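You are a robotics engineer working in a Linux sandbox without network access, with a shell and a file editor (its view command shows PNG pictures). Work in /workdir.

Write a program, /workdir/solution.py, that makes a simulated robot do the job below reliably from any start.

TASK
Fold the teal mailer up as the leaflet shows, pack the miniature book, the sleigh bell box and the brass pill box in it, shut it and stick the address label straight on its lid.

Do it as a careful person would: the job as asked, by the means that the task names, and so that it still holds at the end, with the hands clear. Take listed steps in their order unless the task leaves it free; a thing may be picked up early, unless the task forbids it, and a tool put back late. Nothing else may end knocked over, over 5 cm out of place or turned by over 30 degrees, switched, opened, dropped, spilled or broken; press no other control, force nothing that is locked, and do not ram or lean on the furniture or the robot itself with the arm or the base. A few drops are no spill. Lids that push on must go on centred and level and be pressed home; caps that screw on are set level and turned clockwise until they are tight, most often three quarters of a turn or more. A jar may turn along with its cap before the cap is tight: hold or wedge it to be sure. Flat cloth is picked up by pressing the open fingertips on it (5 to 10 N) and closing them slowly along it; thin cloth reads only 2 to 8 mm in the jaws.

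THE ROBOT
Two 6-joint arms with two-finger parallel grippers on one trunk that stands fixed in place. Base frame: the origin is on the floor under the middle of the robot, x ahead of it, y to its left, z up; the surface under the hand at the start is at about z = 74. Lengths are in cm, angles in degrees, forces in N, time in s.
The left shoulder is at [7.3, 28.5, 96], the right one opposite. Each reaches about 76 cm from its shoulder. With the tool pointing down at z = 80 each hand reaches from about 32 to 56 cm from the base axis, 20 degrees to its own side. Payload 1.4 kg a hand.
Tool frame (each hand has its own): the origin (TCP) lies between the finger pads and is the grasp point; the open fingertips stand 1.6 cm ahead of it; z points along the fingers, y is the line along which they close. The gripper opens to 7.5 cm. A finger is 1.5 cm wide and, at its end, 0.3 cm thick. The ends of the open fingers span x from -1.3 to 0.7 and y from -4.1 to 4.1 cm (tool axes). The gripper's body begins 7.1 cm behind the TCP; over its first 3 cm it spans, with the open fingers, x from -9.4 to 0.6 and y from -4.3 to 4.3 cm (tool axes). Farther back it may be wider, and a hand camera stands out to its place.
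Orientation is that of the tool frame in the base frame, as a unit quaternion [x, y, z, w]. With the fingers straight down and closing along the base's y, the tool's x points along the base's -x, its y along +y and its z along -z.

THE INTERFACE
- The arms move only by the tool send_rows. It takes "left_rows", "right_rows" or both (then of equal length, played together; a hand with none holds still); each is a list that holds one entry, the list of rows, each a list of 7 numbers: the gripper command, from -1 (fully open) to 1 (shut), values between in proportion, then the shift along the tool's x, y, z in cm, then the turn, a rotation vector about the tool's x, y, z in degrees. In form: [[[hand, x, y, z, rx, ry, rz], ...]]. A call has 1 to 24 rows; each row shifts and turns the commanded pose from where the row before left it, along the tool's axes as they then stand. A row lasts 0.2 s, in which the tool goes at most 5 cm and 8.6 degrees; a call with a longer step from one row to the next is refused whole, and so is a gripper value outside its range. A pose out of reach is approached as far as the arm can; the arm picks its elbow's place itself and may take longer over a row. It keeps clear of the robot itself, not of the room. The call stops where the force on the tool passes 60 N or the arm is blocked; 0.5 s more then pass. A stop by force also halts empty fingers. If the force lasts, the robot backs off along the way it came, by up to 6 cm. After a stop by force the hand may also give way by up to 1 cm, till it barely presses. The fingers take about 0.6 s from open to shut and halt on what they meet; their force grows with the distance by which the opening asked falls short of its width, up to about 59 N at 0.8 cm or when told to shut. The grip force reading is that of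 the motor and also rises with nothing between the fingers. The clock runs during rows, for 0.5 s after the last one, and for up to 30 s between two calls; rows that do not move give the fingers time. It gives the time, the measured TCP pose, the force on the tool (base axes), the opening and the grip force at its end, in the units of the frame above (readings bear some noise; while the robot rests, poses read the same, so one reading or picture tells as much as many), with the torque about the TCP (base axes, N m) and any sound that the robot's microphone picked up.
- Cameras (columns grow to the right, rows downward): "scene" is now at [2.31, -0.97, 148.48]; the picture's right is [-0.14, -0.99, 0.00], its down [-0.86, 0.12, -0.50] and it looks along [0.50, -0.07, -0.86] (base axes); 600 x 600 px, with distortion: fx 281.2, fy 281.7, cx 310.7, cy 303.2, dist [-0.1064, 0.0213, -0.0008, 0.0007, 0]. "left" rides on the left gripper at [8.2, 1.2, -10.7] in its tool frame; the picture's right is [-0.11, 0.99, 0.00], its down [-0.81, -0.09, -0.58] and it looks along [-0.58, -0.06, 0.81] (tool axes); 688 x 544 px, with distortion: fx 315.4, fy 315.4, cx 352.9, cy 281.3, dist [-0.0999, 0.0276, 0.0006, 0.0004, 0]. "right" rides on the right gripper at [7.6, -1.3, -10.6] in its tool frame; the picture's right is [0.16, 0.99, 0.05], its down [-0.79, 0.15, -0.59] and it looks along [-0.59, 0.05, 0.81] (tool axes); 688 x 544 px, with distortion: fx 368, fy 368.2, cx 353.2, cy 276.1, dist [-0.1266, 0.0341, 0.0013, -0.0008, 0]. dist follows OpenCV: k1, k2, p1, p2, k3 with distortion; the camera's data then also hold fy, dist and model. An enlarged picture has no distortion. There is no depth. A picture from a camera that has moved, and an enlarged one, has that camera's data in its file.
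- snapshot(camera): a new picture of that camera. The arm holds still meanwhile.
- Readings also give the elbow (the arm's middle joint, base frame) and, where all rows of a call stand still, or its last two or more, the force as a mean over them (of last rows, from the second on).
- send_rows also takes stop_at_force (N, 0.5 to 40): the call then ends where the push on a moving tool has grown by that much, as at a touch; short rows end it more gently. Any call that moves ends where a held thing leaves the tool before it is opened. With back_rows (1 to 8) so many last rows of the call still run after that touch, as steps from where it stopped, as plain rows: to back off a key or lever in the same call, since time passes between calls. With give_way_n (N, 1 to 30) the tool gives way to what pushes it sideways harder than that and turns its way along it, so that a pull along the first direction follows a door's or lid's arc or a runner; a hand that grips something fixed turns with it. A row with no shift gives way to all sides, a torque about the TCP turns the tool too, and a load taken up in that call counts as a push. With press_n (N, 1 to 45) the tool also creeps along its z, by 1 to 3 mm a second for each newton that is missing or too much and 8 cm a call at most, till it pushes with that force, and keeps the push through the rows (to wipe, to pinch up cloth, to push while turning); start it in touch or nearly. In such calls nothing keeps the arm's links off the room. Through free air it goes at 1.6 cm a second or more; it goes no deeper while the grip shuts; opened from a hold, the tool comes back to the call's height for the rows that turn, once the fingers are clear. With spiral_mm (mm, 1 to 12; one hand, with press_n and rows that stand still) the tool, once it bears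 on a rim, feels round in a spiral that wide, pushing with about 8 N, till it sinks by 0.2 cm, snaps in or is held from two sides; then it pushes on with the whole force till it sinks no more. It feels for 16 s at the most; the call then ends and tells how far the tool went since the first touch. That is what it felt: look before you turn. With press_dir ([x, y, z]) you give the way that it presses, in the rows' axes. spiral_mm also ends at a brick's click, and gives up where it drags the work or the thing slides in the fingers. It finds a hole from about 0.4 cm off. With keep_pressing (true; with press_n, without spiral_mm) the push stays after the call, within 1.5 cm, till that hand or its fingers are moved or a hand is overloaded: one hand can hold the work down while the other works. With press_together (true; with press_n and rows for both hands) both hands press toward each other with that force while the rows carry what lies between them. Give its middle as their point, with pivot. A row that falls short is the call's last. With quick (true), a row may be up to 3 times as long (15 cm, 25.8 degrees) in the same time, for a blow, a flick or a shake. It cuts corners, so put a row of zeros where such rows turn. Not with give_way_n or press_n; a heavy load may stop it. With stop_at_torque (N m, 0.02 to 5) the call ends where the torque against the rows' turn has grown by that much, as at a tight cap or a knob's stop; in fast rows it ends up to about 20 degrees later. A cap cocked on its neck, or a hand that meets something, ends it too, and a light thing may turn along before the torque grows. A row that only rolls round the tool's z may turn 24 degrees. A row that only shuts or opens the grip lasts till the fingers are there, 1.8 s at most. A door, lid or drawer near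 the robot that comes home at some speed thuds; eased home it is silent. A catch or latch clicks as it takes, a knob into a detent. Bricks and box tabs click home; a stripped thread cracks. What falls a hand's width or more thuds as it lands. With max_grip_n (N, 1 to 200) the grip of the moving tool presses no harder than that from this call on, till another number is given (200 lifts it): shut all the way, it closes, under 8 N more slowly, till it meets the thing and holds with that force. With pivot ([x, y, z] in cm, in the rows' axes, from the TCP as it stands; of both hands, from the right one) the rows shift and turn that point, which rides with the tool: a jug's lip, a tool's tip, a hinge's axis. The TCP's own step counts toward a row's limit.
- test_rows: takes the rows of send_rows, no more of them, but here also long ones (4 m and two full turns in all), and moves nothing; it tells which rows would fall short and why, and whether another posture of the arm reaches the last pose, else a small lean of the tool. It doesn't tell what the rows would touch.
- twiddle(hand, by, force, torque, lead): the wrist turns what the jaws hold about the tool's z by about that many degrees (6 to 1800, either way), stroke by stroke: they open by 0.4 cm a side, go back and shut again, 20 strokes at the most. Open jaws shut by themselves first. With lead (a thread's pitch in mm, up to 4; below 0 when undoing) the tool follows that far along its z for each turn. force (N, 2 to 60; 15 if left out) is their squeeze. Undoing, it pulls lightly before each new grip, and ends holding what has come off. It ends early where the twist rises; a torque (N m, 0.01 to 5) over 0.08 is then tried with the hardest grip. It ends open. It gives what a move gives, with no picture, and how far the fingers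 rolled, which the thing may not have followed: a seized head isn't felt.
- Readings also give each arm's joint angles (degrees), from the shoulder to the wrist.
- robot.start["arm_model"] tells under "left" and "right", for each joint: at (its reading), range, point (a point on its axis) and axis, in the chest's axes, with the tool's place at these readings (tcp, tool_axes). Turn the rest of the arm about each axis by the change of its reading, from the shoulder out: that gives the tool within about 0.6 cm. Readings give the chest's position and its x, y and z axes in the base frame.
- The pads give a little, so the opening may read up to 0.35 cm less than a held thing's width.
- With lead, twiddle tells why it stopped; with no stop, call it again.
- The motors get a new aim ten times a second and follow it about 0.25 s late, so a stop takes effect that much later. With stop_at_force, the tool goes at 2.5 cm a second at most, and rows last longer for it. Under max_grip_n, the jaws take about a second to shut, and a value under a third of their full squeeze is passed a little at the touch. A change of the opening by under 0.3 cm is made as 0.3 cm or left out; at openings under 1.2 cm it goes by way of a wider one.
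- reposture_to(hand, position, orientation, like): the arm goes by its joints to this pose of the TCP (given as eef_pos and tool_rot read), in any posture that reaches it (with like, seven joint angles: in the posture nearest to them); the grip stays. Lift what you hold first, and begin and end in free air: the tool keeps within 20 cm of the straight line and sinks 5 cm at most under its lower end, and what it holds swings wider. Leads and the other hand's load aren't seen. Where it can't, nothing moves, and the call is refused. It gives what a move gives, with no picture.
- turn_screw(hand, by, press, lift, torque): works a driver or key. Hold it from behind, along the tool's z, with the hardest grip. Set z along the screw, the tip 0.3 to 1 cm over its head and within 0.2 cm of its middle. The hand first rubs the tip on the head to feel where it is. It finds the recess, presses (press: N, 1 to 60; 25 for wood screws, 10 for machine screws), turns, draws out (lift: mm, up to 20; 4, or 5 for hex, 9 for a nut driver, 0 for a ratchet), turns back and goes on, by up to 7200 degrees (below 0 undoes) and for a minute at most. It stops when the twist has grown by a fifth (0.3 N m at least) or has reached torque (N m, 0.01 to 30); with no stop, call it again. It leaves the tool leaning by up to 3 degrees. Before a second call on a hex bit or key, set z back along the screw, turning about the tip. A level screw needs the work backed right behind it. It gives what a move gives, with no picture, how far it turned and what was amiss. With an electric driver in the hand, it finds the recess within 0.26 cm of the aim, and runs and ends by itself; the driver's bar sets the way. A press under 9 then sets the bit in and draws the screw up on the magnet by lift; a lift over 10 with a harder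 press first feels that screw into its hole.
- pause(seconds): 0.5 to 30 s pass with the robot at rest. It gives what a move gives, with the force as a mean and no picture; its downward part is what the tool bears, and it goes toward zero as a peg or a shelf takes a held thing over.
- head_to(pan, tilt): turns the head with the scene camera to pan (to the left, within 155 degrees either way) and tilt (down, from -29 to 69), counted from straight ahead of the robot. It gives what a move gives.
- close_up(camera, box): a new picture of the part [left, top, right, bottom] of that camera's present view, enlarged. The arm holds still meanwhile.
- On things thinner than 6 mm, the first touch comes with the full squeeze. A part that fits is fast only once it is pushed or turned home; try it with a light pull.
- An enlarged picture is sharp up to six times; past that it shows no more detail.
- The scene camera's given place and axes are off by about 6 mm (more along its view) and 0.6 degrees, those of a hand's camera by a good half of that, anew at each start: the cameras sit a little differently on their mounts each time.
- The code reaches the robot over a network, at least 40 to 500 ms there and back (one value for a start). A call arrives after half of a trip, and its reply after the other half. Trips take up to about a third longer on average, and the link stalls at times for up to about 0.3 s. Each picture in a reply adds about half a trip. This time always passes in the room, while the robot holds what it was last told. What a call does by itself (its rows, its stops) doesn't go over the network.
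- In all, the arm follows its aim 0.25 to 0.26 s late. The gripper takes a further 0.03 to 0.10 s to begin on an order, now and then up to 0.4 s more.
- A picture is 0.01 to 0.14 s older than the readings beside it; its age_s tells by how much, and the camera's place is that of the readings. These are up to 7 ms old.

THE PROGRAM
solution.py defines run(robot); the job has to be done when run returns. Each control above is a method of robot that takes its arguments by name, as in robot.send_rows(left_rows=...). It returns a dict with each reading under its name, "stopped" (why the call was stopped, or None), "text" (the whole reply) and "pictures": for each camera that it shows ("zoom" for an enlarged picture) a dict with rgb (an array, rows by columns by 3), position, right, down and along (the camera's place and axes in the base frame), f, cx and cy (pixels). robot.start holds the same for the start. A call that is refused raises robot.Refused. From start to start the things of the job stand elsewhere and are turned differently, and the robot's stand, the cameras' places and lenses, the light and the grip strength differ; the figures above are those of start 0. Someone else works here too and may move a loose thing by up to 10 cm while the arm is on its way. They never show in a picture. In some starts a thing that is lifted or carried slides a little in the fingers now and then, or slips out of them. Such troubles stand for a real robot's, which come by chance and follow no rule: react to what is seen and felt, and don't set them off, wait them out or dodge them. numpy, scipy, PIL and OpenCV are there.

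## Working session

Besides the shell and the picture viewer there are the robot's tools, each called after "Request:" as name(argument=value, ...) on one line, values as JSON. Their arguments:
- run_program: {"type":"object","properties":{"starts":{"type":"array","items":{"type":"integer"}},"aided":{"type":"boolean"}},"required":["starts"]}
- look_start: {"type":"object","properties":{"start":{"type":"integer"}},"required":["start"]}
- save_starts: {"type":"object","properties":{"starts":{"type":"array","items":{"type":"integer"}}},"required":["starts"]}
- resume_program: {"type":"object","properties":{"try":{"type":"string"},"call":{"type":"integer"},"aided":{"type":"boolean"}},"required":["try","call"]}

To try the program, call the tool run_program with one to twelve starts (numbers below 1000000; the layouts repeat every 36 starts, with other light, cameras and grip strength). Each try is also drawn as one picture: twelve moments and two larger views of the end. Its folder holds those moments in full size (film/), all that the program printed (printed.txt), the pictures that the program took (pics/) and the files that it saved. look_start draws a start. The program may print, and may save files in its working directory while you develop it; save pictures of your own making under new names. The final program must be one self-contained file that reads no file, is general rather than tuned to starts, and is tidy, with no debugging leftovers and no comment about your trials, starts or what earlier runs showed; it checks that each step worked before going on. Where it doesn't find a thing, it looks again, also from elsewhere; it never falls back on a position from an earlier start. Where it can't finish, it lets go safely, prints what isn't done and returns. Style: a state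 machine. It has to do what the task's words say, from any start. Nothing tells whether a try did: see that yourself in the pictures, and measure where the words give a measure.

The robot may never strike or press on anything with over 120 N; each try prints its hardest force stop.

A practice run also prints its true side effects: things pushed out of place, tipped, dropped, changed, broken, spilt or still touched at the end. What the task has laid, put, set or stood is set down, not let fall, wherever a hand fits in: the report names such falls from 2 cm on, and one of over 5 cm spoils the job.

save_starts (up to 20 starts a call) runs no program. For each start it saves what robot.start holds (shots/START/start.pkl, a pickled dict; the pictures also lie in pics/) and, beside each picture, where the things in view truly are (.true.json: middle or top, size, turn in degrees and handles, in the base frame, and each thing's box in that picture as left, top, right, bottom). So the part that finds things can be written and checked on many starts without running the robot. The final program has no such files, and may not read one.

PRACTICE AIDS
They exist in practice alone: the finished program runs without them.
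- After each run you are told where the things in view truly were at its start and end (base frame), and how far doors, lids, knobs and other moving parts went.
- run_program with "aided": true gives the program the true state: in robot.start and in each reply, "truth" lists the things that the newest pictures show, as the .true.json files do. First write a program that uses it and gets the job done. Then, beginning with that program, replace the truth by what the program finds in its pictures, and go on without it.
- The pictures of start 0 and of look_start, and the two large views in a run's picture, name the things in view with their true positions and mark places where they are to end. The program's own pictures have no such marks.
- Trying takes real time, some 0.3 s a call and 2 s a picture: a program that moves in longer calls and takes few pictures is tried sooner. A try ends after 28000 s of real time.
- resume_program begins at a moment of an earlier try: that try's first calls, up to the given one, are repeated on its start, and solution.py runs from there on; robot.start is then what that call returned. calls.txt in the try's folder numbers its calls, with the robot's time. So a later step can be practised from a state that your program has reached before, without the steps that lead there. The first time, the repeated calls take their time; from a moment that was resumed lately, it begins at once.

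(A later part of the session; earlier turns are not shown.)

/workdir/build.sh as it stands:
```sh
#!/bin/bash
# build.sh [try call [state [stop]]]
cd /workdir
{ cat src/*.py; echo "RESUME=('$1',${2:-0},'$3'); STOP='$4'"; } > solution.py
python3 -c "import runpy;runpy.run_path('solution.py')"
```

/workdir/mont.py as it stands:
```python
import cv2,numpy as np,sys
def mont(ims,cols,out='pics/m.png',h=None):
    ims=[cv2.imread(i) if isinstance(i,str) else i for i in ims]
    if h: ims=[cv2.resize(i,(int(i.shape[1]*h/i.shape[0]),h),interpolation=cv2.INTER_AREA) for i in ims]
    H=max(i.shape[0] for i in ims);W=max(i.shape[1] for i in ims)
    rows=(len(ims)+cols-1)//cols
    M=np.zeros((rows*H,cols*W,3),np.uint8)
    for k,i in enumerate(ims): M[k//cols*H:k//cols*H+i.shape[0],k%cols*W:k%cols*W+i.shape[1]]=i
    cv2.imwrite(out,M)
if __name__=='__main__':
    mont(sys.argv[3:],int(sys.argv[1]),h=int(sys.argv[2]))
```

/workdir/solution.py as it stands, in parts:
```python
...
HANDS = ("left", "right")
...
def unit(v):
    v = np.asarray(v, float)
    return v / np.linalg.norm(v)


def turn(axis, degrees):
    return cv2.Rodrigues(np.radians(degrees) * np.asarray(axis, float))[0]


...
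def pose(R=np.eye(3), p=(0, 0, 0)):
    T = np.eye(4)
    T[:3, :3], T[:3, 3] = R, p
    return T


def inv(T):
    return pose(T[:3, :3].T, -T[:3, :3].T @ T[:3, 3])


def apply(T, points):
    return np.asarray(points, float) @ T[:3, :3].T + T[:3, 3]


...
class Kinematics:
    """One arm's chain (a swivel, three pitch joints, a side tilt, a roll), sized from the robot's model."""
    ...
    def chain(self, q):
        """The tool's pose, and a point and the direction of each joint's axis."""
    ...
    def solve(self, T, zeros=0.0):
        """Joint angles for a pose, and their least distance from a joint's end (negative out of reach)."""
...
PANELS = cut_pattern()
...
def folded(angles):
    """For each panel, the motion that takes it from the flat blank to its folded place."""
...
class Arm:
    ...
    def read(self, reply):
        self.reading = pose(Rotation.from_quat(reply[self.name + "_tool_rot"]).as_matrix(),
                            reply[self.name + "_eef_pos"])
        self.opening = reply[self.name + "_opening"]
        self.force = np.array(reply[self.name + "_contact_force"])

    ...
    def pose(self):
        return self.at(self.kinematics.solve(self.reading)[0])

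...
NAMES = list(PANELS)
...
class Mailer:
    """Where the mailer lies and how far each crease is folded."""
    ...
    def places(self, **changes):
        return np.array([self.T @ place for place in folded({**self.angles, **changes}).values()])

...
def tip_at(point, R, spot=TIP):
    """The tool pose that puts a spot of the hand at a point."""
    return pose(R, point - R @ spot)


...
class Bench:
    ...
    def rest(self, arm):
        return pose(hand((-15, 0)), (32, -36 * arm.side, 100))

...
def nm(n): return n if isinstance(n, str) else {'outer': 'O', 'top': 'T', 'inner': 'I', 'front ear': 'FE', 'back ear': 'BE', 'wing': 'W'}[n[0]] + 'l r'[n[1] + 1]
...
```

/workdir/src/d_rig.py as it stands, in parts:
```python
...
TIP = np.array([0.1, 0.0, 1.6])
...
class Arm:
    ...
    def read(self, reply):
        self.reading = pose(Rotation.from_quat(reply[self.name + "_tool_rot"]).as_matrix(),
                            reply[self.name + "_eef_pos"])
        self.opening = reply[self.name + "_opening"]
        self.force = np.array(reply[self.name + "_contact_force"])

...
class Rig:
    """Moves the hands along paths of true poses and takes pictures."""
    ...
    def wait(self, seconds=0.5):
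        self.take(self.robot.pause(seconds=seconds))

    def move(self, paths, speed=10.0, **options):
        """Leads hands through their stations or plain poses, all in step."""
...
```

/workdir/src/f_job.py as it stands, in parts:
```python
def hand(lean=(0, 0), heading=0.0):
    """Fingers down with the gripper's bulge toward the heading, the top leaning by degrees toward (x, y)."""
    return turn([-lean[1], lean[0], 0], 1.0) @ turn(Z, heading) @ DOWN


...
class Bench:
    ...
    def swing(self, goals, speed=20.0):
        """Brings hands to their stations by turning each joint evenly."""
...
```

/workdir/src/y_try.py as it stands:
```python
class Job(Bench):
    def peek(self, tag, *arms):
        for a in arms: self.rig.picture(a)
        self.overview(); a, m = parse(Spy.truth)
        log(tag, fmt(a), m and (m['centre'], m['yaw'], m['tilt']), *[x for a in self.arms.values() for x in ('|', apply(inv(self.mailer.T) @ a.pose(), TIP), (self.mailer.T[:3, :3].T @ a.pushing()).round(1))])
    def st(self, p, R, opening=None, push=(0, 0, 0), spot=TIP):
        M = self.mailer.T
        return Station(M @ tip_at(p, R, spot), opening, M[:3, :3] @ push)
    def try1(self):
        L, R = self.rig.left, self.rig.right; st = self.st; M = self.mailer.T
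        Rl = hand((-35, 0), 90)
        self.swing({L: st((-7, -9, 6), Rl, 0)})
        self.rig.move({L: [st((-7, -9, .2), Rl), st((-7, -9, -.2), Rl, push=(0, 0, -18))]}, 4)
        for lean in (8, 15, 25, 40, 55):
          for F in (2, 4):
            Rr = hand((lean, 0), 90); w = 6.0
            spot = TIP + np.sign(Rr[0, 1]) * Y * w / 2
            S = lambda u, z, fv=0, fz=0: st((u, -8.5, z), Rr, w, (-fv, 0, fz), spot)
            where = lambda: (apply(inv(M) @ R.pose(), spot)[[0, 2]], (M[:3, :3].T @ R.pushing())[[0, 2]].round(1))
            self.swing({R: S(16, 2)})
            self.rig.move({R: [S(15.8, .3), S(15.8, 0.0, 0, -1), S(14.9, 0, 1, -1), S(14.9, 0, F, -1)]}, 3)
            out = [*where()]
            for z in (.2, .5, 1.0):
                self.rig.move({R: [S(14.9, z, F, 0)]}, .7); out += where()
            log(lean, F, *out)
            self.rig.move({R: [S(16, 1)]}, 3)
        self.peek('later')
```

Request:
resume_program(try="010_start15", call=68, aided=true)

```text
start 15: the program ran to its end; ended at 200 s after 64 calls; force stops 0; side effects: order box front is still touched; picture: runs/017_start15/film.png
truly, at the start (base frame, cm): teal mailer middle [42.3, 0.6, 74.4], turned -102.0 degrees; miniature book middle [30.2, -32.8, 75.7], turned 15.0 degrees; teal mailer inside top [42.7, 0.6, 74.5], turned -102.0 degrees; sleigh bell box middle [31.5, -45.4, 75.8], turned -6.0 degrees; brass pill box middle [34.5, -39.5, 75.7], turned -63.0 degrees; address label middle [44.6, 35.9, 81.7], turned -89.0 degrees; order tray middle [32.0, -39.6, 74.9], turned -169.0 degrees; teal mailer right inner wall middle [38.1, -18.8, 74.4], turned to 0.0 degrees (shut 90.0, open 0.0); label feeder middle [48.3, 35.9, 78.0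], turned -89.0 degrees; teal mailer right wall top middle [38.8, -15.5, 74.4], turned to 0.0 degrees (shut 90.0, open 0.0); teal mailer right front ear middle [31.0, -9.3, 74.4], turned to -0.0 degrees (shut 90.0, open 0.0); teal mailer right outer wall middle [39.6, -12.1, 74.4], turned to -0.0 degrees (shut 90.0, open 0.0); teal mailer left inner wall middle [46.5, 20.1, 74.4], turned to 0.0 degrees (shut 90.0, open 0.0); teal mailer right back ear middle [48.5, -13.1, 74.4], turned to 0.0 degrees (shut 90.0, open 0.0); teal mailer left front ear middle [36.2, 14.4, 74.4], turned to -0.0 degrees (shut 90.0, open 0.0); mailing carton left flap middle [62.1, 33.3, 83.6], turned to 7.0 degrees (shut -90.0, open 60.0)
truly, at the end (base frame, cm): teal mailer middle [42.3, 0.7, 74.4], turned -102.0 degrees; miniature book middle [30.2, -32.8, 75.7], turned 15.0 degrees; teal mailer inside top [42.7, 0.6, 74.6], turned -102.0 degrees; sleigh bell box middle [31.5, -45.4, 75.8], turned -6.0 degrees; brass pill box middle [34.5, -39.5, 75.7], turned -63.0 degrees; address label middle [44.6, 35.9, 81.7], turned -89.0 degrees; teal mailer left front ear middle [36.2, 14.4, 74.4], turned to 0.0 degrees (shut 90.0, open 0.0); teal mailer right front ear middle [31.1, -9.3, 74.4], turned to -0.0 degrees (shut 90.0, open 0.0); teal mailer front wall middle [33.5, 2.6, 74.4], turned to -0.0 degrees (shut 90.0, open 0.0); teal mailer right wall top middle [38.9, -15.4, 74.4], turned to 0.0 degrees (shut 90.0, open 0.0); teal mailer right outer wall middle [39.6, -12.0, 74.4], turned to 0.0 degrees (shut 90.0, open 0.0); teal mailer right inner wall middle [38.1, -18.8, 74.4], turned to 0.0 degrees (shut 90.0, open 0.0); teal mailer left outer wall middle [45.1, 13.4, 74.4], turned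 to 0.0 degrees (shut 90.0, open 0.0); teal mailer left wall top middle [45.8, 16.8, 74.4], turned to -0.0 degrees (shut 90.0, open 0.0); teal mailer left inner wall middle [46.5, 20.2, 74.4], turned to -0.0 degrees (shut 90.0, open 0.0); teal mailer right back ear middle [48.5, -13.0, 74.4], turned to -0.0 degrees (shut 90.0, open 0.0)
truly, parts that move: teal mailer right inner wall turns from 90 (shut) to 0 (open) degrees: 0 at the start, 0 to 0 on the way, 0 at the end; teal mailer right wall top turns from 90 (shut) to 0 (open) degrees: 0 at the start, 0 to 0 on the way, 0 at the end; teal mailer right front ear turns from 90 (shut) to 0 (open) degrees: -0 at the start, -0 to 11.3 on the way, -0 at the end; teal mailer right outer wall turns from 90 (shut) to 0 (open) degrees: -0 at the start, -0 to -0 on the way, 0 at the end; teal mailer left inner wall turns from 90 (shut) to 0 (open) degrees: 0 at the start, 0 to 0 on the way, -0 at the end; teal mailer right back ear turns from 90 (shut) to 0 (open) degrees: 0 at the start, 0 to 0 on the way, -0 at the end; teal mailer left front ear turns from 90 (shut) to 0 (open) degrees: -0 at the start, -0 to -0 on the way, 0 at the end; mailing carton left flap turns from -90 (shut) to 60 (open) degrees: 7 at the start, 7 to 7 on the way, 7 at the end
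```

```bash
cd /workdir && ./lg
```

```text
08:44:48
runs/017_start15
[68] STATE try1 cpu 0.36
[75] 8 2 [14.75 -0.11] [-1.4  0. ] [14.74  0.02] [-1.4  1.4] [14.74  0.42] [-1.8  0.5] [14.68  0.87] [-1.5  1. ]
[81] 8 4 [14.67 -0.03] [-3.6 -0.8] [14.65  0.08] [-3.8  0.5] [14.64  0.51] [-4.  -0.2] [14.56  1.01] [-3.7  0.2]
[87] 15 2 [14.77  0.04] [-2. -1.] [14.76  0.1 ] [-1.7  0.8] [13.91  0.9 ] [-1.1 -1.1] [13.83  1.36] [-0.7 -0.7]
[93] 15 4 [14.71 -0.03] [-3.1 -0.2] [14.68  0.04] [-2.9  1.5] [14.65  0.6 ] [-4.  -0.6] [14.59  1.  ] [-3.6  0.3]
[99] 25 2 [14.68  0.17] [-1.6 -1.4] [14.38  0.38] [-0.7 -0.1] [13.96  0.86] [-0.3  0. ] [13.97  1.42] [-0.6 -0.6]
[105] 25 4 [14.77 -0.01] [-3.  -0.2] [14.74  0.12] [-3.3  1.3] [14.72  0.54] [-3.8  0.5] [14.66  1.04] [-3.2  0.8]
[111] 40 2 [14.89 -0.01] [-1.3 -0.2] [14.87  0.16] [-1.5  0.5] [14.53  0.61] [-0.5  1. ] [14.38  1.29] [-0.8  0. ]
[117] 40 4 [15.98  0.04] [-10.9  -6.7] [13.78  0.85] [-1.   0.5] [13.68  1.19] [-0.3  0.6] [13.69  1.76] [-1.  -0.1]
[123] 55 2 [15.75  0.03] [-10.5  -5.7] [14.93  0.15] [-1.1  0.3] [14.73  0.73] [-1.4 -0.1] [14.7   1.19] [-1.   0.1]
[129] 55 4 [14.91  0.03] [-3.5 -0.8] [14.89  0.18] [-4.  -0.1] [14.87  0.44] [-3.9  0.3] [14.82  1.01] [-3.5  0.4]
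[131] later  ([42.3, 0.7, 74.4], -102.0, 0) | [-7.19 -9.52 -0.31] [  0.4   0.2 -18. ] | [14.4  -8.6   3.57] [-3.2 -0.2 -2.1]
[132] END None
```

```bash
cd /workdir && cat > e.py <<'EOF'
s=open('src/y_try.py').read()
s=s[:s.index('    def try1')]+'''    def try1(self):
        L, R = self.rig.left, self.rig.right; st = self.st
        Rl = hand((-35, 0), 90)
        self.swing({L: st((-7, -9, 6), Rl, 0)})
        self.rig.move({L: [st((-7, -9, .2), Rl), st((-7, -9, -.2), Rl, push=(0, 0, -18))]}, 4)
        F = 4.5
        Rr = hand((15, 0), 90); w = 7.0
        spot = TIP + np.sign(Rr[0, 1]) * Y * w / 2
        S = lambda u, z, fv=0, fz=0: st((u, -8.5, z), Rr, w, (-fv, 0, fz), spot)
        self.swing({R: S(16, 4)})
        self.rig.move({R: [S(15.6, .3), S(15.6, -0.1, 0, -1), S(14.9, -.1, 1, -1), S(14.9, -.1, F, -1)]}, 3)
        for v, z in ((14.9, .5), (14.7, 1.5), (14.1, 2.7), (13, 4)):
            self.rig.move({R: [S(v, z, F * (v - 9.5) / 5.4, z * F / 5.4)]}, .8)
            self.peek(z)
        self.rig.move({R: [S(13, 4)]}, 1); self.peek('slack', R)
        def P(a): return S(9.5 + 4 * np.cos(np.radians(a)), .15 + 4 * np.sin(np.radians(a)))
        self.rig.move({R: [S(16, 3)]}, 3); self.peek('free')
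        self.rig.move({R: [S(16, .6), S(14, .6)]}, 3)
        for a in (70, 90, 110, 130, 150):
            self.rig.move({R: [P(b) for b in range(20, a + 1, 10)]}, 5); self.peek(('at', a))
            self.rig.move({R: [P(b) for b in range(a, 10, -10)]}, 5); self.peek('free')
        self.rig.wait(25); self.peek('later', R)
'''
open('src/y_try.py','w').write(s)
EOF
python3 e.py; ./build.sh 010_start15 68 try1 try2
```

```text
(no output)
```

Request:
resume_program(try="010_start15", call=68, aided=true)

```text
start 15: the program ran to its end; ended at 192 s after 42 calls; force stops 0; side effects: order box front is still touched; picture: runs/018_start15/film.png
truly, at the start (base frame, cm): teal mailer middle [42.3, 0.6, 74.4], turned -102.0 degrees; miniature book middle [30.2, -32.8, 75.7], turned 15.0 degrees; teal mailer inside top [42.7, 0.6, 74.5], turned -102.0 degrees; sleigh bell box middle [31.5, -45.4, 75.8], turned -6.0 degrees; brass pill box middle [34.5, -39.5, 75.7], turned -63.0 degrees; address label middle [44.6, 35.9, 81.7], turned -89.0 degrees; order tray middle [32.0, -39.6, 74.9], turned -169.0 degrees; teal mailer right inner wall middle [38.1, -18.8, 74.4], turned to 0.0 degrees (shut 90.0, open 0.0); label feeder middle [48.3, 35.9, 78.0], turned -89.0 degrees; teal mailer right wall top middle [38.8, -15.5, 74.4], turned to 0.0 degrees (shut 90.0, open 0.0); teal mailer right front ear middle [31.0, -9.3, 74.4], turned to -0.0 degrees (shut 90.0, open 0.0); teal mailer right outer wall middle [39.6, -12.1, 74.4], turned to -0.0 degrees (shut 90.0, open 0.0); teal mailer left inner wall middle [46.5, 20.1, 74.4], turned to 0.0 degrees (shut 90.0, open 0.0); teal mailer right back ear middle [48.5, -13.1, 74.4], turned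 to 0.0 degrees (shut 90.0, open 0.0); teal mailer left front ear middle [36.2, 14.4, 74.4], turned to -0.0 degrees (shut 90.0, open 0.0); mailing carton left flap middle [62.1, 33.3, 83.6], turned to 7.0 degrees (shut -90.0, open 60.0)
truly, at the end (base frame, cm): teal mailer middle [42.3, 0.7, 74.4], turned -102.0 degrees; miniature book middle [30.2, -32.8, 75.7], turned 15.0 degrees; teal mailer inside top [42.7, 0.6, 74.6], turned -102.0 degrees; brass pill box middle [34.5, -39.5, 75.7], turned -63.0 degrees; address label middle [44.6, 35.9, 81.7], turned -89.0 degrees; teal mailer right front ear middle [31.5, -7.3, 77.0], turned to 76.4 degrees (shut 90.0, open 0.0); teal mailer left front ear middle [36.2, 14.4, 74.4], turned to 0.0 degrees (shut 90.0, open 0.0); teal mailer front wall middle [33.5, 2.6, 74.4], turned to -0.0 degrees (shut 90.0, open 0.0); teal mailer right outer wall middle [39.6, -12.1, 74.4], turned to -0.0 degrees (shut 90.0, open 0.0); teal mailer left outer wall middle [45.1, 13.4, 74.4], turned to 0.0 degrees (shut 90.0, open 0.0); teal mailer right wall top middle [38.8, -15.5, 74.4], turned to -0.0 degrees (shut 90.0, open 0.0); teal mailer left wall top middle [45.8, 16.8, 74.4], turned to -0.0 degrees (shut 90.0, open 0.0); teal mailer right inner wall middle [38.1, -18.8, 74.4], turned to -0.0 degrees (shut 90.0, open 0.0); teal mailer left inner wall middle [46.5, 20.1, 74.4], turned to -0.0 degrees (shut 90.0, open 0.0); teal mailer right back ear middle [48.5, -13.1, 74.4], turned to -0.0 degrees (shut 90.0, open 0.0); teal mailer left back ear middle [53.6, 10.6, 74.4], turned to 0.0 degrees (shut 90.0, open 0.0)
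truly, parts that move: teal mailer right inner wall turns from 90 (shut) to 0 (open) degrees: 0 at the start, 0 to 0 on the way, -0 at the end; teal mailer right wall top turns from 90 (shut) to 0 (open) degrees: 0 at the start, 0 to 0 on the way, -0 at the end; teal mailer right front ear turns from 90 (shut) to 0 (open) degrees: -0 at the start, -0 to 144.4 on the way, 76.4 at the end; teal mailer right outer wall turns from 90 (shut) to 0 (open) degrees: -0 at the start, -0 to -0 on the way, -0 at the end; teal mailer left inner wall turns from 90 (shut) to 0 (open) degrees: 0 at the start, 0 to 0 on the way, -0 at the end; teal mailer right back ear turns from 90 (shut) to 0 (open) degrees: 0 at the start, 0 to 0 on the way, -0 at the end; teal mailer left front ear turns from 90 (shut) to 0 (open) degrees: -0 at the start, -0 to -0 on the way, 0 at the end; mailing carton left flap turns from -90 (shut) to 60 (open) degrees: 7 at the start, 7 to 7 on the way, 7 at the end
```

```bash
cd /workdir && ./lg
```

```text
08:47:46
runs/018_start15
[68] STATE try1 cpu 0.29
[74] 0.5 FEr=7 ([42.3, 0.6, 74.4], -102.0, 0) | [-7.17 -9.52 -0.31] [  0.6   0.3 -17.9] | [11.26 -8.52  1.5 ] [-4.4  0.3  0.1]
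[76] 1.5 FEr=18 ([42.3, 0.6, 74.4], -102.0, 0) | [-7.17 -9.52 -0.31] [  0.6   0.3 -17.9] | [11.05 -8.52  2.63] [-4.1  0.2  0.4]
[78] 2.7 FEr=35 ([42.3, 0.6, 74.4], -102.0, 0) | [-7.17 -9.52 -0.31] [  0.6   0.3 -17.9] | [10.36 -8.52  4.03] [-3.7  0.1  0.4]
[80] 4 FEr=24 ([42.3, 0.7, 74.4], -102.0, 0) | [-7.16 -9.51 -0.31] [  0.5   0.3 -17.9] | [ 8.04 -7.95  6.09] [-1.5 -0.3 -0. ]
[83] slack FEr=24 ([42.3, 0.7, 74.4], -102.0, 0) | [-7.17 -9.52 -0.31] [  0.5   0.3 -17.9] | [ 9.39 -8.38  5.27] [-0.2 -0.4 -1.4]
[85] free FEr=24 ([42.3, 0.7, 74.4], -102.0, 0) | [-7.17 -9.52 -0.31] [  0.5   0.3 -17.9] | [12.5  -8.63  3.7 ] [0.4 0.2 1.2]
[88] ('at', 70) FEr=67 ([42.3, 0.7, 74.4], -102.0, 0) | [-7.16 -9.51 -0.31] [  0.5   0.3 -17.9] | [ 7.86 -8.52  4.63] [-0.6 -0.2  0.3]
[90] free FEr=33 ([42.3, 0.7, 74.4], -102.0, 0) | [-7.17 -9.52 -0.31] [  0.5   0.3 -17.9] | [10.28 -8.65  2.34] [-0.6 -0.3 -0.3]
[92] ('at', 90) FEr=78 ([42.3, 0.7, 74.4], -102.0, 0) | [-7.17 -9.52 -0.31] [  0.5   0.3 -17.9] | [ 6.87 -8.52  4.9 ] [-1.2  0.  -0.5]
[94] free FEr=35 ([42.3, 0.7, 74.4], -102.0, 0) | [-7.17 -9.52 -0.31] [  0.5   0.3 -17.9] | [10.09 -8.76  2.37] [-0.6 -0.1 -0.4]
[96] ('at', 110) FEr=96 ([42.3, 0.7, 74.4], -102.0, 0) | [-7.17 -9.52 -0.31] [  0.5   0.3 -17.9] | [ 5.56 -8.56  4.83] [-1.5  0.1 -1.5]
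[98] free FEr=49 ([42.3, 0.7, 74.4], -102.0, 0) | [-7.17 -9.52 -0.31] [  0.5   0.3 -17.9] | [ 9.8  -8.83  2.41] [0.4 0.1 0.3]
[100] ('at', 130) FEr=121 ([42.3, 0.7, 74.4], -102.0, 0) | [-7.16 -9.51 -0.31] [  0.5   0.3 -17.9] | [ 3.92 -8.4   4.29] [-1.3  0.2 -1.8]
[102] free FEr=64 ([42.3, 0.7, 74.4], -102.0, 0) | [-7.16 -9.51 -0.31] [  0.5   0.3 -17.9] | [ 9.91 -8.77  2.59] [-0.6 -0.1 -1.3]
[104] ('at', 150) FEr=144 ([42.3, 0.7, 74.4], -102.0, 0) | [-7.16 -9.51 -0.31] [  0.5   0.3 -17.9] | [ 2.73 -8.49  3.32] [-0.4  0.1 -1.1]
[106] free FEr=76 ([42.3, 0.7, 74.4], -102.0, 0) | [-7.16 -9.51 -0.31] [  0.5   0.3 -17.9] | [ 9.83 -8.65  2.49] [-0.3  0.1 -0.8]
[109] later FEr=76 ([42.3, 0.7, 74.4], -102.0, 0) | [-7.16 -9.51 -0.31] [  0.5   0.3 -17.9] | [ 9.85 -8.66  2.48] [-0.2 -0.  -0.6]
[110] END None
```

```bash
cd /workdir && cat > e.py <<'EOF'
s=open('src/y_try.py').read()
s=s+'''    def try2(self):
        L, R = self.rig.left, self.rig.right; st = self.st
        Rr = hand((15, 0), 90); w = 7.0
        spot = TIP + np.sign(Rr[0, 1]) * Y * w / 2
        S = lambda u, z, fv=0, fz=0: st((u, -8.5, z), Rr, w, (-fv, 0, fz), spot)
        def P(a, f=0): return S(9.5 + 4 * np.cos(np.radians(a)), .15 + 4 * np.sin(np.radians(a)), 0, -f)
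        def back(a): self.rig.move({R: [P(b) for b in range(a, 45, -10)]}, 5); self.peek('free')
        self.rig.move({R: [P(b) for b in range(20, 151, 10)]}, 5); self.peek('at'); self.rig.wait(25); self.peek('held'); back(150)
        for k in range(4):
            self.rig.move({R: [P(b) for b in [*range(60, 151, 10), *range(150, 50, -10)]]}, 10)
        self.peek('cycled')
        self.rig.move({R: [P(b) for b in range(60, 171, 10)] + [P(172, 3)]}, 5); self.peek('at', R); back(170)
        self.rig.move({R: [S(12, 8)]}); w = 0; spot = TIP; Rr = hand((0, 0), 90)
        self.rig.move({R: [S(8, 8), S(7, 3.5)]})
        for a in (70, 50, 30, 10):
            self.rig.move({R: [P(b) for b in range(110, a - 1, -10)]}, 5); self.peek(('rev', a))
            self.rig.move({R: [P(b) for b in range(a, 115, 10)]}, 5); self.peek('free')
'''
open('src/y_try.py','w').write(s)
EOF
python3 e.py; ./build.sh 018_start15 110 try2
```

```text
(no output)
```

Request:
resume_program(try="018_start15", call=110, aided=true)

```text
start 15: the program ran to its end; ended at 284 s after 35 calls; force stops 0; side effects: order box front is still touched; picture: runs/019_start15/film.png
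truly, at the start (base frame, cm): teal mailer middle [42.3, 0.6, 74.4], turned -102.0 degrees; miniature book middle [30.2, -32.8, 75.7], turned 15.0 degrees; teal mailer inside top [42.7, 0.6, 74.5], turned -102.0 degrees; sleigh bell box middle [31.5, -45.4, 75.8], turned -6.0 degrees; brass pill box middle [34.5, -39.5, 75.7], turned -63.0 degrees; address label middle [44.6, 35.9, 81.7], turned -89.0 degrees; order tray middle [32.0, -39.6, 74.9], turned -169.0 degrees; teal mailer right inner wall middle [38.1, -18.8, 74.4], turned to 0.0 degrees (shut 90.0, open 0.0); label feeder middle [48.3, 35.9, 78.0], turned -89.0 degrees; teal mailer right wall top middle [38.8, -15.5, 74.4], turned to 0.0 degrees (shut 90.0, open 0.0); teal mailer right front ear middle [31.0, -9.3, 74.4], turned to -0.0 degrees (shut 90.0, open 0.0); teal mailer right outer wall middle [39.6, -12.1, 74.4], turned to -0.0 degrees (shut 90.0, open 0.0); teal mailer left inner wall middle [46.5, 20.1, 74.4], turned to 0.0 degrees (shut 90.0, open 0.0); teal mailer right back ear middle [48.5, -13.1, 74.4], turned to 0.0 degrees (shut 90.0, open 0.0); teal mailer left front ear middle [36.2, 14.4, 74.4], turned to -0.0 degrees (shut 90.0, open 0.0); mailing carton left flap middle [62.1, 33.3, 83.6], turned to 7.0 degrees (shut -90.0, open 60.0)
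truly, at the end (base frame, cm): teal mailer middle [42.3, 0.6, 74.4], turned -102.0 degrees; miniature book middle [30.2, -32.8, 75.7], turned 15.0 degrees; teal mailer inside top [42.7, 0.6, 74.6], turned -102.0 degrees; brass pill box middle [34.5, -39.5, 75.7], turned -63.0 degrees; address label middle [44.6, 35.9, 81.7], turned -89.0 degrees; teal mailer left front ear middle [36.2, 14.4, 74.4], turned to 0.0 degrees (shut 90.0, open 0.0); teal mailer right front ear middle [31.2, -8.7, 76.1], turned to 39.2 degrees (shut 90.0, open 0.0); teal mailer front wall middle [33.5, 2.6, 74.4], turned to -0.0 degrees (shut 90.0, open 0.0); teal mailer left outer wall middle [45.1, 13.4, 74.4], turned to 0.0 degrees (shut 90.0, open 0.0); teal mailer right outer wall middle [39.6, -12.1, 74.4], turned to -0.0 degrees (shut 90.0, open 0.0); teal mailer right wall top middle [38.8, -15.5, 74.4], turned to -0.0 degrees (shut 90.0, open 0.0); teal mailer left wall top middle [45.8, 16.8, 74.4], turned to -0.0 degrees (shut 90.0, open 0.0); teal mailer right inner wall middle [38.1, -18.8, 74.4], turned to 0.0 degrees (shut 90.0, open 0.0); teal mailer left inner wall middle [46.5, 20.1, 74.4], turned to -0.0 degrees (shut 90.0, open 0.0); teal mailer right back ear middle [48.5, -13.1, 74.4], turned to -0.0 degrees (shut 90.0, open 0.0); teal mailer left back ear middle [53.6, 10.6, 74.4], turned to 0.0 degrees (shut 90.0, open 0.0)
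truly, parts that move: teal mailer right inner wall turns from 90 (shut) to 0 (open) degrees: 0 at the start, 0 to 0 on the way, 0 at the end; teal mailer right wall top turns from 90 (shut) to 0 (open) degrees: 0 at the start, 0 to 0 on the way, -0 at the end; teal mailer right front ear turns from 90 (shut) to 0 (open) degrees: -0 at the start, -0 to 172 on the way, 39.2 at the end; teal mailer right outer wall turns from 90 (shut) to 0 (open) degrees: -0 at the start, -0 to -0 on the way, -0 at the end; teal mailer left inner wall turns from 90 (shut) to 0 (open) degrees: 0 at the start, 0 to 0 on the way, -0 at the end; teal mailer right back ear turns from 90 (shut) to 0 (open) degrees: 0 at the start, 0 to 0 on the way, -0 at the end; teal mailer left front ear turns from 90 (shut) to 0 (open) degrees: -0 at the start, -0 to -0 on the way, 0 at the end; mailing carton left flap turns from -90 (shut) to 60 (open) degrees: 7 at the start, 7 to 7 on the way, 7 at the end
```

```bash
cd /workdir && ./lg | sed 's/(\[42.*0) | \[[^|]*//'
```

```text
08:53:30
runs/019_start15
[110] STATE try2 cpu 0.38
[112] at FEr=144 | [ 2.87 -8.42  3.25] [-1.   0.2 -1.5]
[114] held FEr=144 | [ 2.88 -8.41  3.27] [-1.1  0.2 -1.6]
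[116] free FEr=85 | [ 8.59 -8.62  4.19] [-0.4  0.1 -0.8]
[121] cycled FEr=86 | [ 8.11 -8.55  4.33] [0.3 0.1 1.1]
[124] at FEr=172 | [ 2.2  -8.24  1.6 ] [ 0.2  0.  -2.9]
[126] free FEr=97 | [ 8.76 -8.82  4.05] [-0.   0.   0.3]
[130] ('rev', 70) FEr=66 | [10.68 -8.64  3.81] [0.2 0.1 0.6]
[132] free FEr=77 | [ 8.33 -8.41  3.92] [-0.1  0.1 -0. ]
[134] ('rev', 50) FEr=47 | [11.95 -8.54  3.23] [ 0.  -0.2  0. ]
[136] free FEr=75 | [ 8.34 -8.32  3.97] [-0.2 -0.2 -0.3]
[138] ('rev', 30) FEr=29 | [12.91 -8.51  2.17] [-0.  -0.3  0.1]
[140] free FEr=59 | [ 8.4  -8.32  3.81] [ 0.1 -0.1  0.6]
[142] ('rev', 10) FEr=10 | [13.53 -8.6   0.82] [-0.3 -0.1 -0.1]
[144] free FEr=39 | [ 8.42 -8.27  3.75] [ 0.  -0.1  0.7]
[145] END None
```

```bash
cd /workdir && cat top.py | head -40; cat tr.py; cat > k1.py <<'EOF'
import runpy,pickle,numpy as np
g=runpy.run_path('solution.py'); globals().update(g)
st=pickle.load(open('shots/15/start.pkl','rb'))
K={s:Kinematics(st,n) for s,n in ((-1,'left'),(1,'right'))}
print(K[1].range.T,K[1].lengths,K[1].base,K[1].wrist)
def tool(d,bulge):
    z=-unit(d); x=-unit(np.array(bulge)-z*(z@bulge)); return np.c_[x,np.cross(z,x),z]
if __name__=='__main__':
  for cx,cy in ((36,0),(36,8),(36,-8)):
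    M=pose(turn(Z,-90),(cx,cy,74)); print(cx,cy)
    for B,W,ph in ((5,30,-20),(30,25,-10),(60,20,0),(90,15,10),(120,5,20),(150,-5,20),(160,-10,20)):
        P=folded({'back':B,('wing',1):W})['wing',1]
        R=P[:3,:3]@tool(turn(Z,ph)@X,Y)
        T=M@tip_at(apply(P,(11,19,.15)),R); q,s=K[1].solve(T); print(B,W,ph,q.round(),round(s))
EOF
python3 -c "
exec(open('k1.py').read().replace('globals().update(g)','g.pop(\"__name__\");globals().update(g)'))"
```

```text
import cv2,numpy as np,pickle,sys
from tr import truth
from mont import mont
def proj(c,P):
    d=P-np.array(c['position']);z=d@np.array(c['along']);x=d@np.array(c['right'])/z;y=d@np.array(c['down'])/z
    if c.get('dist') is not None:
        k1,k2,p1,p2,k3=c['dist'];r=x*x+y*y;f=1+k1*r+k2*r*r
        x,y=x*f+2*p1*x*y+p2*(r+2*x*x),y*f+p1*(r+2*y*y)+2*p2*x*y
    return np.stack([c['cx']+c['f']*x,c['cy']+c.get('fy',c['f'])*y],-1)
if __name__=='__main__':
  ims=[]
  for s in range(36):
    c=pickle.load(open(f'shots/{s}/start.pkl','rb'))['pictures']['scene'];z=truth(s)['teal mailer']['centre'][2]
    X,Y=np.meshgrid(np.arange(95,5,-.5),np.arange(65,-65,-.5),indexing='ij')
    uv=proj(c,np.stack([X,Y,X*0+z],-1)).astype('f4')
    im=cv2.remap(c['rgb'][...,::-1].copy(),uv[...,0],uv[...,1],cv2.INTER_LINEAR)
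    cv2.putText(im,str(s),(5,20),0,.6,(0,0,255),2)
    for x in (20,40,60): cv2.circle(im,(130,int((95-x)*2)),2,(0,0,255),-1)
    ims.append(im)
  mont(ims,6)
import json,glob,sys
def truth(s):
    d={}
    for f in sorted(glob.glob(f'shots/{s}/pics/*.true.json')):
        for t in json.load(open(f))['things']:
            t.pop('box',None); d[t['name']]=t
    return d
if __name__=='__main__':
    names=set()
    for s in range(36):
        d=truth(s)
        if not d: continue
        names|=set(d)
        print(s,[(n[:8],d[n]['centre'],d[n]['size'],d[n]['yaw']) for n in ['teal mailer','address label','order tray'] if n in d])
    print(names)
[[-148.  -88.    2.  -88.  -88. -118.]
 [ 173.  118.  175.   88.   88.  118.]] [ 1.99 26.4  25.22  7.4 ] [  5.99 -30.01  95.99] [ -4.39   0.   -16.63]
36 0
5 30 -20 [  4.  58.  95. -18. -52.  35.] 36
30 25 -10 [  3.  50. 106. -31. -61.  24.] 27
60 20 0 [  3.  37. 123. -43. -67.   4.] 21
90 15 10 [  5.  23. 142. -47. -68. -26.] 20
120 5 20 [  9.  14. 160. -50. -63. -62.] 15
150 -5 20 [  12.   50.  172. -104.  -60.  -88.] -16
160 -10 20 [  14.   64.  172. -117.  -57.  -99.] -29
36 8
5 30 -20 [ 14.  60.  92. -25. -45.  45.] 43
30 25 -10 [ 13.  52. 103. -39. -52.  33.] 36
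60 20 0 [ 15.  40. 120. -52. -57.  13.] 31
90 15 10 [ 19.  27. 139. -59. -55. -15.] 29
120 5 20 [ 27.  21. 156. -65. -47. -47.] 19
150 -5 20 [  35.   50.  166. -107.  -38.  -74.] -19
160 -10 20 [  38.   60.  165. -116.  -34.  -85.] -28
36 -8
5 30 -20 [ -6.  59.  91.  -3. -58.  22.] 30
30 25 -10 [ -7.  50. 101. -12. -69.   8.] 19
60 20 0 [ -9.  36. 116. -13. -77. -20.] 11
90 15 10 [-10.  21. 131.   1. -79. -64.] 9
120 5 20 [ -11.   12.  148.    8.  -75. -108.] 10
150 -5 20 [ -16.   26.  160.   -5.  -76. -154.] -36
160 -10 20 [ -16.   35.  162.  -16.  -74. -165.] -47
```

```bash
cd /workdir && cat > dry.py <<'EOF'
"""dry.py state[,state..] [x y yaw] [angles-dict] : kinematic dry run with clearances"""
import sys,pickle,numpy as np,traceback,types
from scipy.spatial.distance import cdist
S=types.ModuleType('S'); sys.modules['S']=S; exec(compile(open('/workdir/solution.py').read(),'solution.py','exec'),S.__dict__)
from S import *
st=pickle.load(open('/workdir/shots/15/start.pkl','rb'))
KIN={n:Kinematics(st,n) for n in HANDS}
def line(a,b,r,n): return [[*p,r] for p in np.linspace(a,b,n)]
def spheres(name,T,opening):
    out=[];tags=[]
    def add(tag,l): out.extend(l); tags.extend([tag]*len(l))
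    for s in (-1,1):
        for d,w,t in ((.15,1.0,.25),(.8,1.6,.3),(1.6,2.2,.4),(2.3,2.8,.5),(3,3.4,.65),(4,4.5,1.0),(5,6,1.4),(6,8.5,1.8)):
            add('fing',line((.62-t/2,s*(opening+t)/2,1.6-d),(.62-w+t/2,s*(opening+t)/2,1.6-d),t/2,int(w)+1))
        add('carr',line((-.5,s*(opening/2+1),-6),(-8.3,s*(opening/2+1),-6),1.1,6))
    for y in (-3,-1,1,3): add('body',line((-.7,y,-8.2),(-8.1,y,-8.2),1.3,5))
    add('motor',line((-4.4,0,-11),(-4.4,0,-16.6),3,4))
    cy=1.3 if name=='left' else -1.3
    add('stalk',line((-1,0,-11.5),(7,cy,-13),.9,6)); add('cam',[[8.8,cy,-11.7,1.9]])
    a=np.array(out); a[:,:3]=apply(T,a[:,:3]); out=list(a)
    q,_=KIN[name].solve(T); _,P,A=KIN[name].chain(q)
    add('j5',line(P[4],P[4]-A[4]*4.5,3,3)); add('neck',line(P[3],P[4]-A[4]*4,3,3)); add('fore',line(P[2],P[3],3.5,10)); add('upper',line(P[1]+.4*(P[2]-P[1]),P[2],3.5,6))
    return np.array(out),np.array(tags)
def clear(Ts,ops):
    sp={n:spheres(n,Ts[n],ops[n]) for n in HANDS}; (a,ta),(b,tb)=sp['left'],sp['right']
    D=cdist(a[:,:3],b[:,:3])-a[:,3:]-b[:,3]; i,j=np.unravel_index(D.argmin(),D.shape); r={'hh':(D[i,j],ta[i]+'/'+tb[j])}
    c=np.vstack([a,b]); t=np.r_[np.char.add('L',ta),np.char.add('R',tb)]
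    d=np.linalg.norm(c[:,:3]-np.clip(c[:,:3],[-12,-42,87],[16,42,89.5]),axis=1)-c[:,3]; r['chest']=(d.min(),t[d.argmin()])
    nf=np.array([x[1:]!='fing' for x in t])
    d=np.where(nf,c[:,2]-c[:,3]-74,99); r['table']=(d.min(),t[d.argmin()])
    r['joint']=min((KIN[n].solve(Ts[n])[1],n[0]+str(KIN[n].solve(Ts[n])[0].round().astype(int))) for n in HANDS)
    best=(99,'')
    m=S.JOB.mailer
    for name,P in zip(NAMES,m.places()):
        p=apply(inv(P),c[:,:3]); o=np.array(PANELS[name][3],np.float32)
        near=np.flatnonzero(nf&(abs(p[:,2]-.15)<c[:,3]+2))
        for k in near:
            d=np.hypot(max(0,-cv2.pointPolygonTest(o,(float(p[k,0]),float(p[k,1])),True)),p[k,2]-.15)-c[k,3]
            if d<best[0]: best=(d,t[k]+'/'+nm(name))
    r['card']=best
    return r
class Fake:
    Refused=ValueError
    def __init__(s):
        s.start=st; s.T={n:pose(Rotation.from_quat(st[n+'_tool_rot']).as_matrix(),st[n+'_eef_pos']) for n in HANDS}; s.o={n:7.5 for n in HANDS}; s.t=0; s.quiet=False
    def reply(s):
        r={'text':'','stopped':None,'pictures':{},'clock':s.t}
        for n in HANDS:
            arm=getattr(S.JOB.rig,n); T=arm.aim
            r.update({n+'_eef_pos':T[:3,3],n+'_tool_rot':Rotation.from_matrix(T[:3,:3]).as_quat(),n+'_opening':max(s.o[n],.25),n+'_contact_force':[0,0,0]})
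        return r
    def pause(s,seconds): s.t+=seconds; return s.reply()
    def send_rows(s,left_rows=None,right_rows=None,**k):
        rows={n:r[0] for n,r in (('left',left_rows),('right',right_rows)) if r}; worst={}; N=len(next(iter(rows.values())))
        for i in range(N):
            for n in rows:
                r=rows[n][i]; s.T[n]=s.T[n]@pose(turn(r[4:],1),r[1:4]); s.o[n]=(1-r[0])*3.75
            if (N-1-i)%2==0:
              for k,v in clear(s.T,s.o).items(): worst[k]=min(worst.get(k,v),v)
        s.t+=N*.2+.7
        fr=[f for f in traceback.extract_stack() if f.filename=='solution.py' and f.name not in('move','follow','swing')]
        bad=' '.join(f'{k}={v[0]:.1f}({v[1]})' for k,v in worst.items() if v[0]<{'joint':8,'card':.3}.get(k,2.5))
        if bad and not s.quiet: print('>'.join(f'{f.name}:{f.lineno}' for f in fr),bad)
        return s.reply()
def setup(x=40,y=0,yaw=-90,angles={}):
    S.log=lambda *a:None; r=Fake(); j=S.JOB=Job(r); j.mailer=Mailer(pose(turn(Z,yaw),(x,y,74))); j.dry=True
    j.mailer.angles.update({n:v for n in NAMES for k,v in angles.items() if k in (nm(n),nm(n)[:-1])})
    r.quiet=True; j.swing({a:j.rest(a) for a in j.arms.values()}); r.quiet=False
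    for f in ('peek','look'): setattr(j,f,lambda *a,**k:None)
    return j,r
if __name__=='__main__':
    a=sys.argv; j,r=setup(*map(float,a[2:5]),angles=eval('dict('+a[5]+')') if len(a)>5 else {})
    for s in a[1].split(','):
        print('--',s)
        try: eval('j.'+s+('' if '(' in s else '()'))
        except Trouble as e: print([f.lineno for f in traceback.extract_tb(e.__traceback__)][2:-1],e)
    print('time',round(r.t))
EOF
cat > e.py <<'EOF'
s=open('src/y_try.py').read()
s=s[:s.index('    def try1')]+'''    def hold(self, arm, p, R, opening=0, force=20):
        st = self.st
        self.swing({arm: st((*p, 9), R, opening)})
        self.rig.move({arm: [st((*p, 1), R), st((*p, .2), R), st((*p, -.2), R, push=(0, 0, -force))]}, 6)
    def pry(self, arm, edge, outward, R, w, path, F=4.5):
        st = self.st; edge = np.array([*edge, -0.1]); outward = np.array(outward, float)
        spot = TIP + np.sign(R[:, 1] @ outward) * Y * w / 2
        self.swing({arm: st(edge + outward + 5 * Z, R, w, spot=spot)})
        self.rig.move({arm: [st(edge + .7 * outward + .4 * Z, R, spot=spot), st(edge + .7 * outward, R, w, -Z, spot), st(edge, R, w, -Z - outward, spot), st(edge, R, w, -Z - F * outward, spot)]}, 3)
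        self.rig.move({arm: [st(p, R, w, F * unit(d), spot) for p, d in path]}, .9)
        return spot
    def front(self):
        L, R = self.rig.left, self.rig.right; st = self.st
        self.hold(L, (-3, 4), hand((-35, -5), 80))
        Rr = hand((25, -14), 180); hinge = np.array([4, -5.9, .1])
        def P(a, r): return hinge + r * np.array([0, -np.cos(np.radians(a)), np.sin(np.radians(a))])
        spot = self.pry(R, (4, -12.14), -Y, Rr, 3, [(P(a, 6.24), hinge - P(a, 6.24)) for a in (4, 15, 25, 35, 45)], 6)
        self.peek('pried', R)
        self.rig.move({R: [st(P(45, 6.4), Rr, spot=spot), st(P(45, 7.5), Rr, spot=spot)]}, 3)
        self.peek('free')
        Rr = hand((25, -25), 180)
        self.rig.move({R: [st(P(20, 8), Rr, 0), st(P(3, 8), Rr), st(P(4, 6), Rr), st(P(20, 4.8), Rr)] + [st(P(a, 4.8), Rr) for a in range(30, 91, 10)]}, 5)
        self.peek(90, R)
        self.rig.move({R: [st(P(a, 4.8), Rr, push=5 * unit(P(a + 1, 1) - P(a, 1))) for a in range(90, 171, 10)]}, 5)
        self.peek(170, R)
        self.rig.wait(15)
        self.rig.move({R: [st(P(a, 4.8), Rr) for a in range(170, 50, -10)]}, 8)
        self.peek('free', R)
        self.swing({R: self.rest(R)})
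        return 'next'
'''
open('src/y_try.py','w').write(s)
EOF
python3 e.py; ./build.sh 010_start15 68 front next; python3 dry.py front 42.3 .6 -102;  python3 dry.py front 40 0 -90
```

```text
-- front
front:739>hold:729 table=-2.9(Lcarr) card=-1.3(Lbody/Ol)
front:742>pry:733 table=-2.9(Lcarr) card=-1.3(Lbody/Ol)
front:742>pry:734 table=-2.9(Lcarr) card=-1.3(Lbody/Ol)
front:742>pry:735 table=-2.9(Lcarr) card=-1.3(Lbody/Ol)
front:742>pry:735 table=-2.9(Lcarr) card=-1.3(Lbody/Ol)
front:744 table=-2.9(Lcarr) card=-1.3(Lbody/Ol)
front:747 chest=1.2(Rj5) table=-2.9(Lcarr) card=-1.3(Lbody/Ol)
front:749 table=-2.9(Lcarr) card=-1.3(Lbody/Ol)
front:752 table=-2.9(Lcarr) card=-1.3(Lbody/Ol)
front:754 table=-2.9(Lcarr) card=-1.3(Lbody/Ol)
time 53
-- front
front:739>hold:729 table=-2.1(Lcarr) card=-1.1(Lbody/Ol)
front:742>pry:733 table=-2.1(Lcarr) card=-1.1(Lbody/Ol)
front:742>pry:734 table=-2.1(Lcarr) card=-1.1(Lbody/Ol)
front:742>pry:735 table=-2.1(Lcarr) card=-1.1(Lbody/Ol)
front:742>pry:735 table=-2.1(Lcarr) card=-1.1(Lbody/Ol)
front:744 table=-2.1(Lcarr) card=-1.1(Lbody/Ol)
front:747 chest=0.1(Rmotor) table=-2.1(Lcarr) card=-1.1(Lbody/Ol)
front:749 table=-2.1(Lcarr) card=-1.1(Lbody/Ol)
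front:752 table=-2.1(Lcarr) card=-1.1(Lbody/Ol)
front:754 table=-2.1(Lcarr) card=-1.1(Lbody/Ol)
time 53
```

```bash
cd /workdir && python3 - <<'EOF'
s=open('dry.py').read()
s=s.replace('''class Fake:''','''AIMS={n:[] for n in HANDS}; _row=Rig.row
def row(arm,*a):
    r=_row(arm,*a); AIMS[arm.name].append(arm.aim); return r
Rig.row=staticmethod(row)
class Fake:''')
s=s.replace('''              for k,v in clear(s.T,s.o).items(): worst[k]=min(worst.get(k,v),v)
''','''              real={n:AIMS[n][i-N] if n in rows else getattr(S.JOB.rig,n).aim for n in HANDS}
              for k,v in [*clear(real,s.o).items(),*[(k,(v[0],'cmd '+v[1])) for k,v in clear(s.T,s.o,False).items()]]: worst[k]=min(worst.get(k,v),v)
''').replace('def clear(Ts,ops):','def clear(Ts,ops,real=True):').replace('''    d=np.where(nf,c[:,2]-c[:,3]-74,99); r['table']=(d.min(),t[d.argmin()])
''','').replace('''    best=(99,'')''','''    if not real: return r
    d=np.where(nf,c[:,2]-c[:,3]-74,99); r['table']=(d.min(),t[d.argmin()])
    best=(99,'')''').replace("'card':.3}","'card':.3,'table':1}")
open('dry.py','w').write(s)
EOF
sed -i 's/Rr = hand((25, -25), 180)/Rr = hand((25, -18), 180)/' src/y_try.py; ./build.sh 010_start15 68 front next; python3 dry.py front 42.3 .6 -102
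```

```text
-- front
time 53
```

Request:
resume_program(try="010_start15", call=68, aided=true)

```text
start 15: the program ran to its end; ended at 158 s after 22 calls; force stops 0; side effects: order box is still touched; picture: runs/020_start15/film.png
truly, at the start (base frame, cm): teal mailer middle [42.3, 0.6, 74.4], turned -102.0 degrees; miniature book middle [30.2, -32.8, 75.7], turned 15.0 degrees; teal mailer inside top [42.7, 0.6, 74.5], turned -102.0 degrees; sleigh bell box middle [31.5, -45.4, 75.8], turned -6.0 degrees; brass pill box middle [34.5, -39.5, 75.7], turned -63.0 degrees; address label middle [44.6, 35.9, 81.7], turned -89.0 degrees; order tray middle [32.0, -39.6, 74.9], turned -169.0 degrees; teal mailer right inner wall middle [38.1, -18.8, 74.4], turned to 0.0 degrees (shut 90.0, open 0.0); label feeder middle [48.3, 35.9, 78.0], turned -89.0 degrees; teal mailer right wall top middle [38.8, -15.5, 74.4], turned to 0.0 degrees (shut 90.0, open 0.0); teal mailer right front ear middle [31.0, -9.3, 74.4], turned to -0.0 degrees (shut 90.0, open 0.0); teal mailer right outer wall middle [39.6, -12.1, 74.4], turned to -0.0 degrees (shut 90.0, open 0.0); teal mailer left inner wall middle [46.5, 20.1, 74.4], turned to 0.0 degrees (shut 90.0, open 0.0); teal mailer right back ear middle [48.5, -13.1, 74.4], turned to 0.0 degrees (shut 90.0, open 0.0); teal mailer left front ear middle [36.2, 14.4, 74.4], turned to -0.0 degrees (shut 90.0, open 0.0); mailing carton left flap middle [62.1, 33.3, 83.6], turned to 7.0 degrees (shut -90.0, open 60.0)
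truly, at the end (base frame, cm): teal mailer middle [42.6, 0.5, 74.4], turned -100.0 degrees; miniature book middle [30.2, -32.8, 75.7], turned 15.0 degrees; teal mailer inside top [43.0, 0.5, 74.5], turned -100.0 degrees; sleigh bell box middle [31.5, -45.4, 75.8], turned -6.0 degrees; brass pill box middle [34.5, -39.5, 75.7], turned -63.0 degrees; address label middle [44.6, 35.9, 81.7], turned -89.0 degrees; teal mailer back wall middle [51.5, -1.1, 74.4], turned to 0.0 degrees (shut 90.0, open 0.0); teal mailer left back ear middle [53.6, 10.8, 74.4], turned to 0.0 degrees (shut 90.0, open 0.0); teal mailer left outer wall middle [45.0, 13.3, 74.4], turned to 0.0 degrees (shut 90.0, open 0.0); teal mailer left wall top middle [45.6, 16.7, 74.4], turned to -0.0 degrees (shut 90.0, open 0.0); teal mailer front wall middle [33.8, 2.2, 74.5], turned to 1.2 degrees (shut 90.0, open 0.0); teal mailer lid middle [60.3, -2.7, 74.4], turned to -0.0 degrees (shut 90.0, open 0.0); teal mailer left front ear middle [36.1, 14.1, 74.5], turned to 0.0 degrees (shut 90.0, open 0.0); teal mailer left lid wing middle [62.3, 8.1, 74.4], turned to 0.0 degrees (shut 90.0, open 0.0); teal mailer left inner wall middle [46.3, 20.1, 74.4], turned to -0.0 degrees (shut 90.0, open 0.0); teal mailer right back ear middle [49.2, -13.0, 74.4], turned to 0.0 degrees (shut 90.0, open 0.0)
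truly, parts that move: teal mailer right inner wall turns from 90 (shut) to 0 (open) degrees: 0 at the start, 0 to 0 on the way, -0 at the end; teal mailer right wall top turns from 90 (shut) to 0 (open) degrees: 0 at the start, 0 to 0 on the way, -0 at the end; teal mailer right front ear turns from 90 (shut) to 0 (open) degrees: -0 at the start, -0 to -0 on the way, 0 at the end; teal mailer right outer wall turns from 90 (shut) to 0 (open) degrees: -0 at the start, -0 to -0 on the way, 0 at the end; teal mailer left inner wall turns from 90 (shut) to 0 (open) degrees: 0 at the start, 0 to 0 on the way, -0 at the end; teal mailer right back ear turns from 90 (shut) to 0 (open) degrees: 0 at the start, 0 to 0 on the way, 0 at the end; teal mailer left front ear turns from 90 (shut) to 0 (open) degrees: -0 at the start, -0 to -0 on the way, 0 at the end; mailing carton left flap turns from -90 (shut) to 60 (open) degrees: 7 at the start, 7 to 7 on the way, 7 at the end
```

```bash
cd /workdir && ./lg
```

```text
08:59:07
runs/020_start15
[68] STATE front cpu 0.29
[76] pried front=1 ([42.6, 0.5, 74.4], -100.0, 0) | [-3.    3.82 -0.37] [ -0.2  -0.  -19.6] | [ 4.82 -7.35  4.51] [ 0.2 -0.4  0.3]
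[78] free front=1 ([42.6, 0.5, 74.4], -100.0, 0) | [-3.    3.82 -0.37] [ -0.2  -0.  -19.6] | [ 4.19 -9.42  5.54] [ 1.1 -1.   2.3]
[81] 90 front=1 ([42.6, 0.5, 74.4], -100.0, 0) | [-3.    3.82 -0.37] [ -0.2  -0.  -19.6] | [ 3.83 -6.17  4.71] [ 0.2 -0.3  0.9]
[84] 170 front=1 ([42.6, 0.5, 74.4], -100.0, 0) | [-3.    3.83 -0.37] [ -0.3  -0.1 -19.5] | [ 5.37 -1.92  0.31] [-1.7  1.8 -6.3]
[88] free front=1 ([42.6, 0.5, 74.4], -100.0, 0) | [-3.    3.82 -0.37] [ -0.2  -0.  -19.6] | [ 3.95 -8.    4.24] [-0.1 -0.1  0.4]
[90] END next
```

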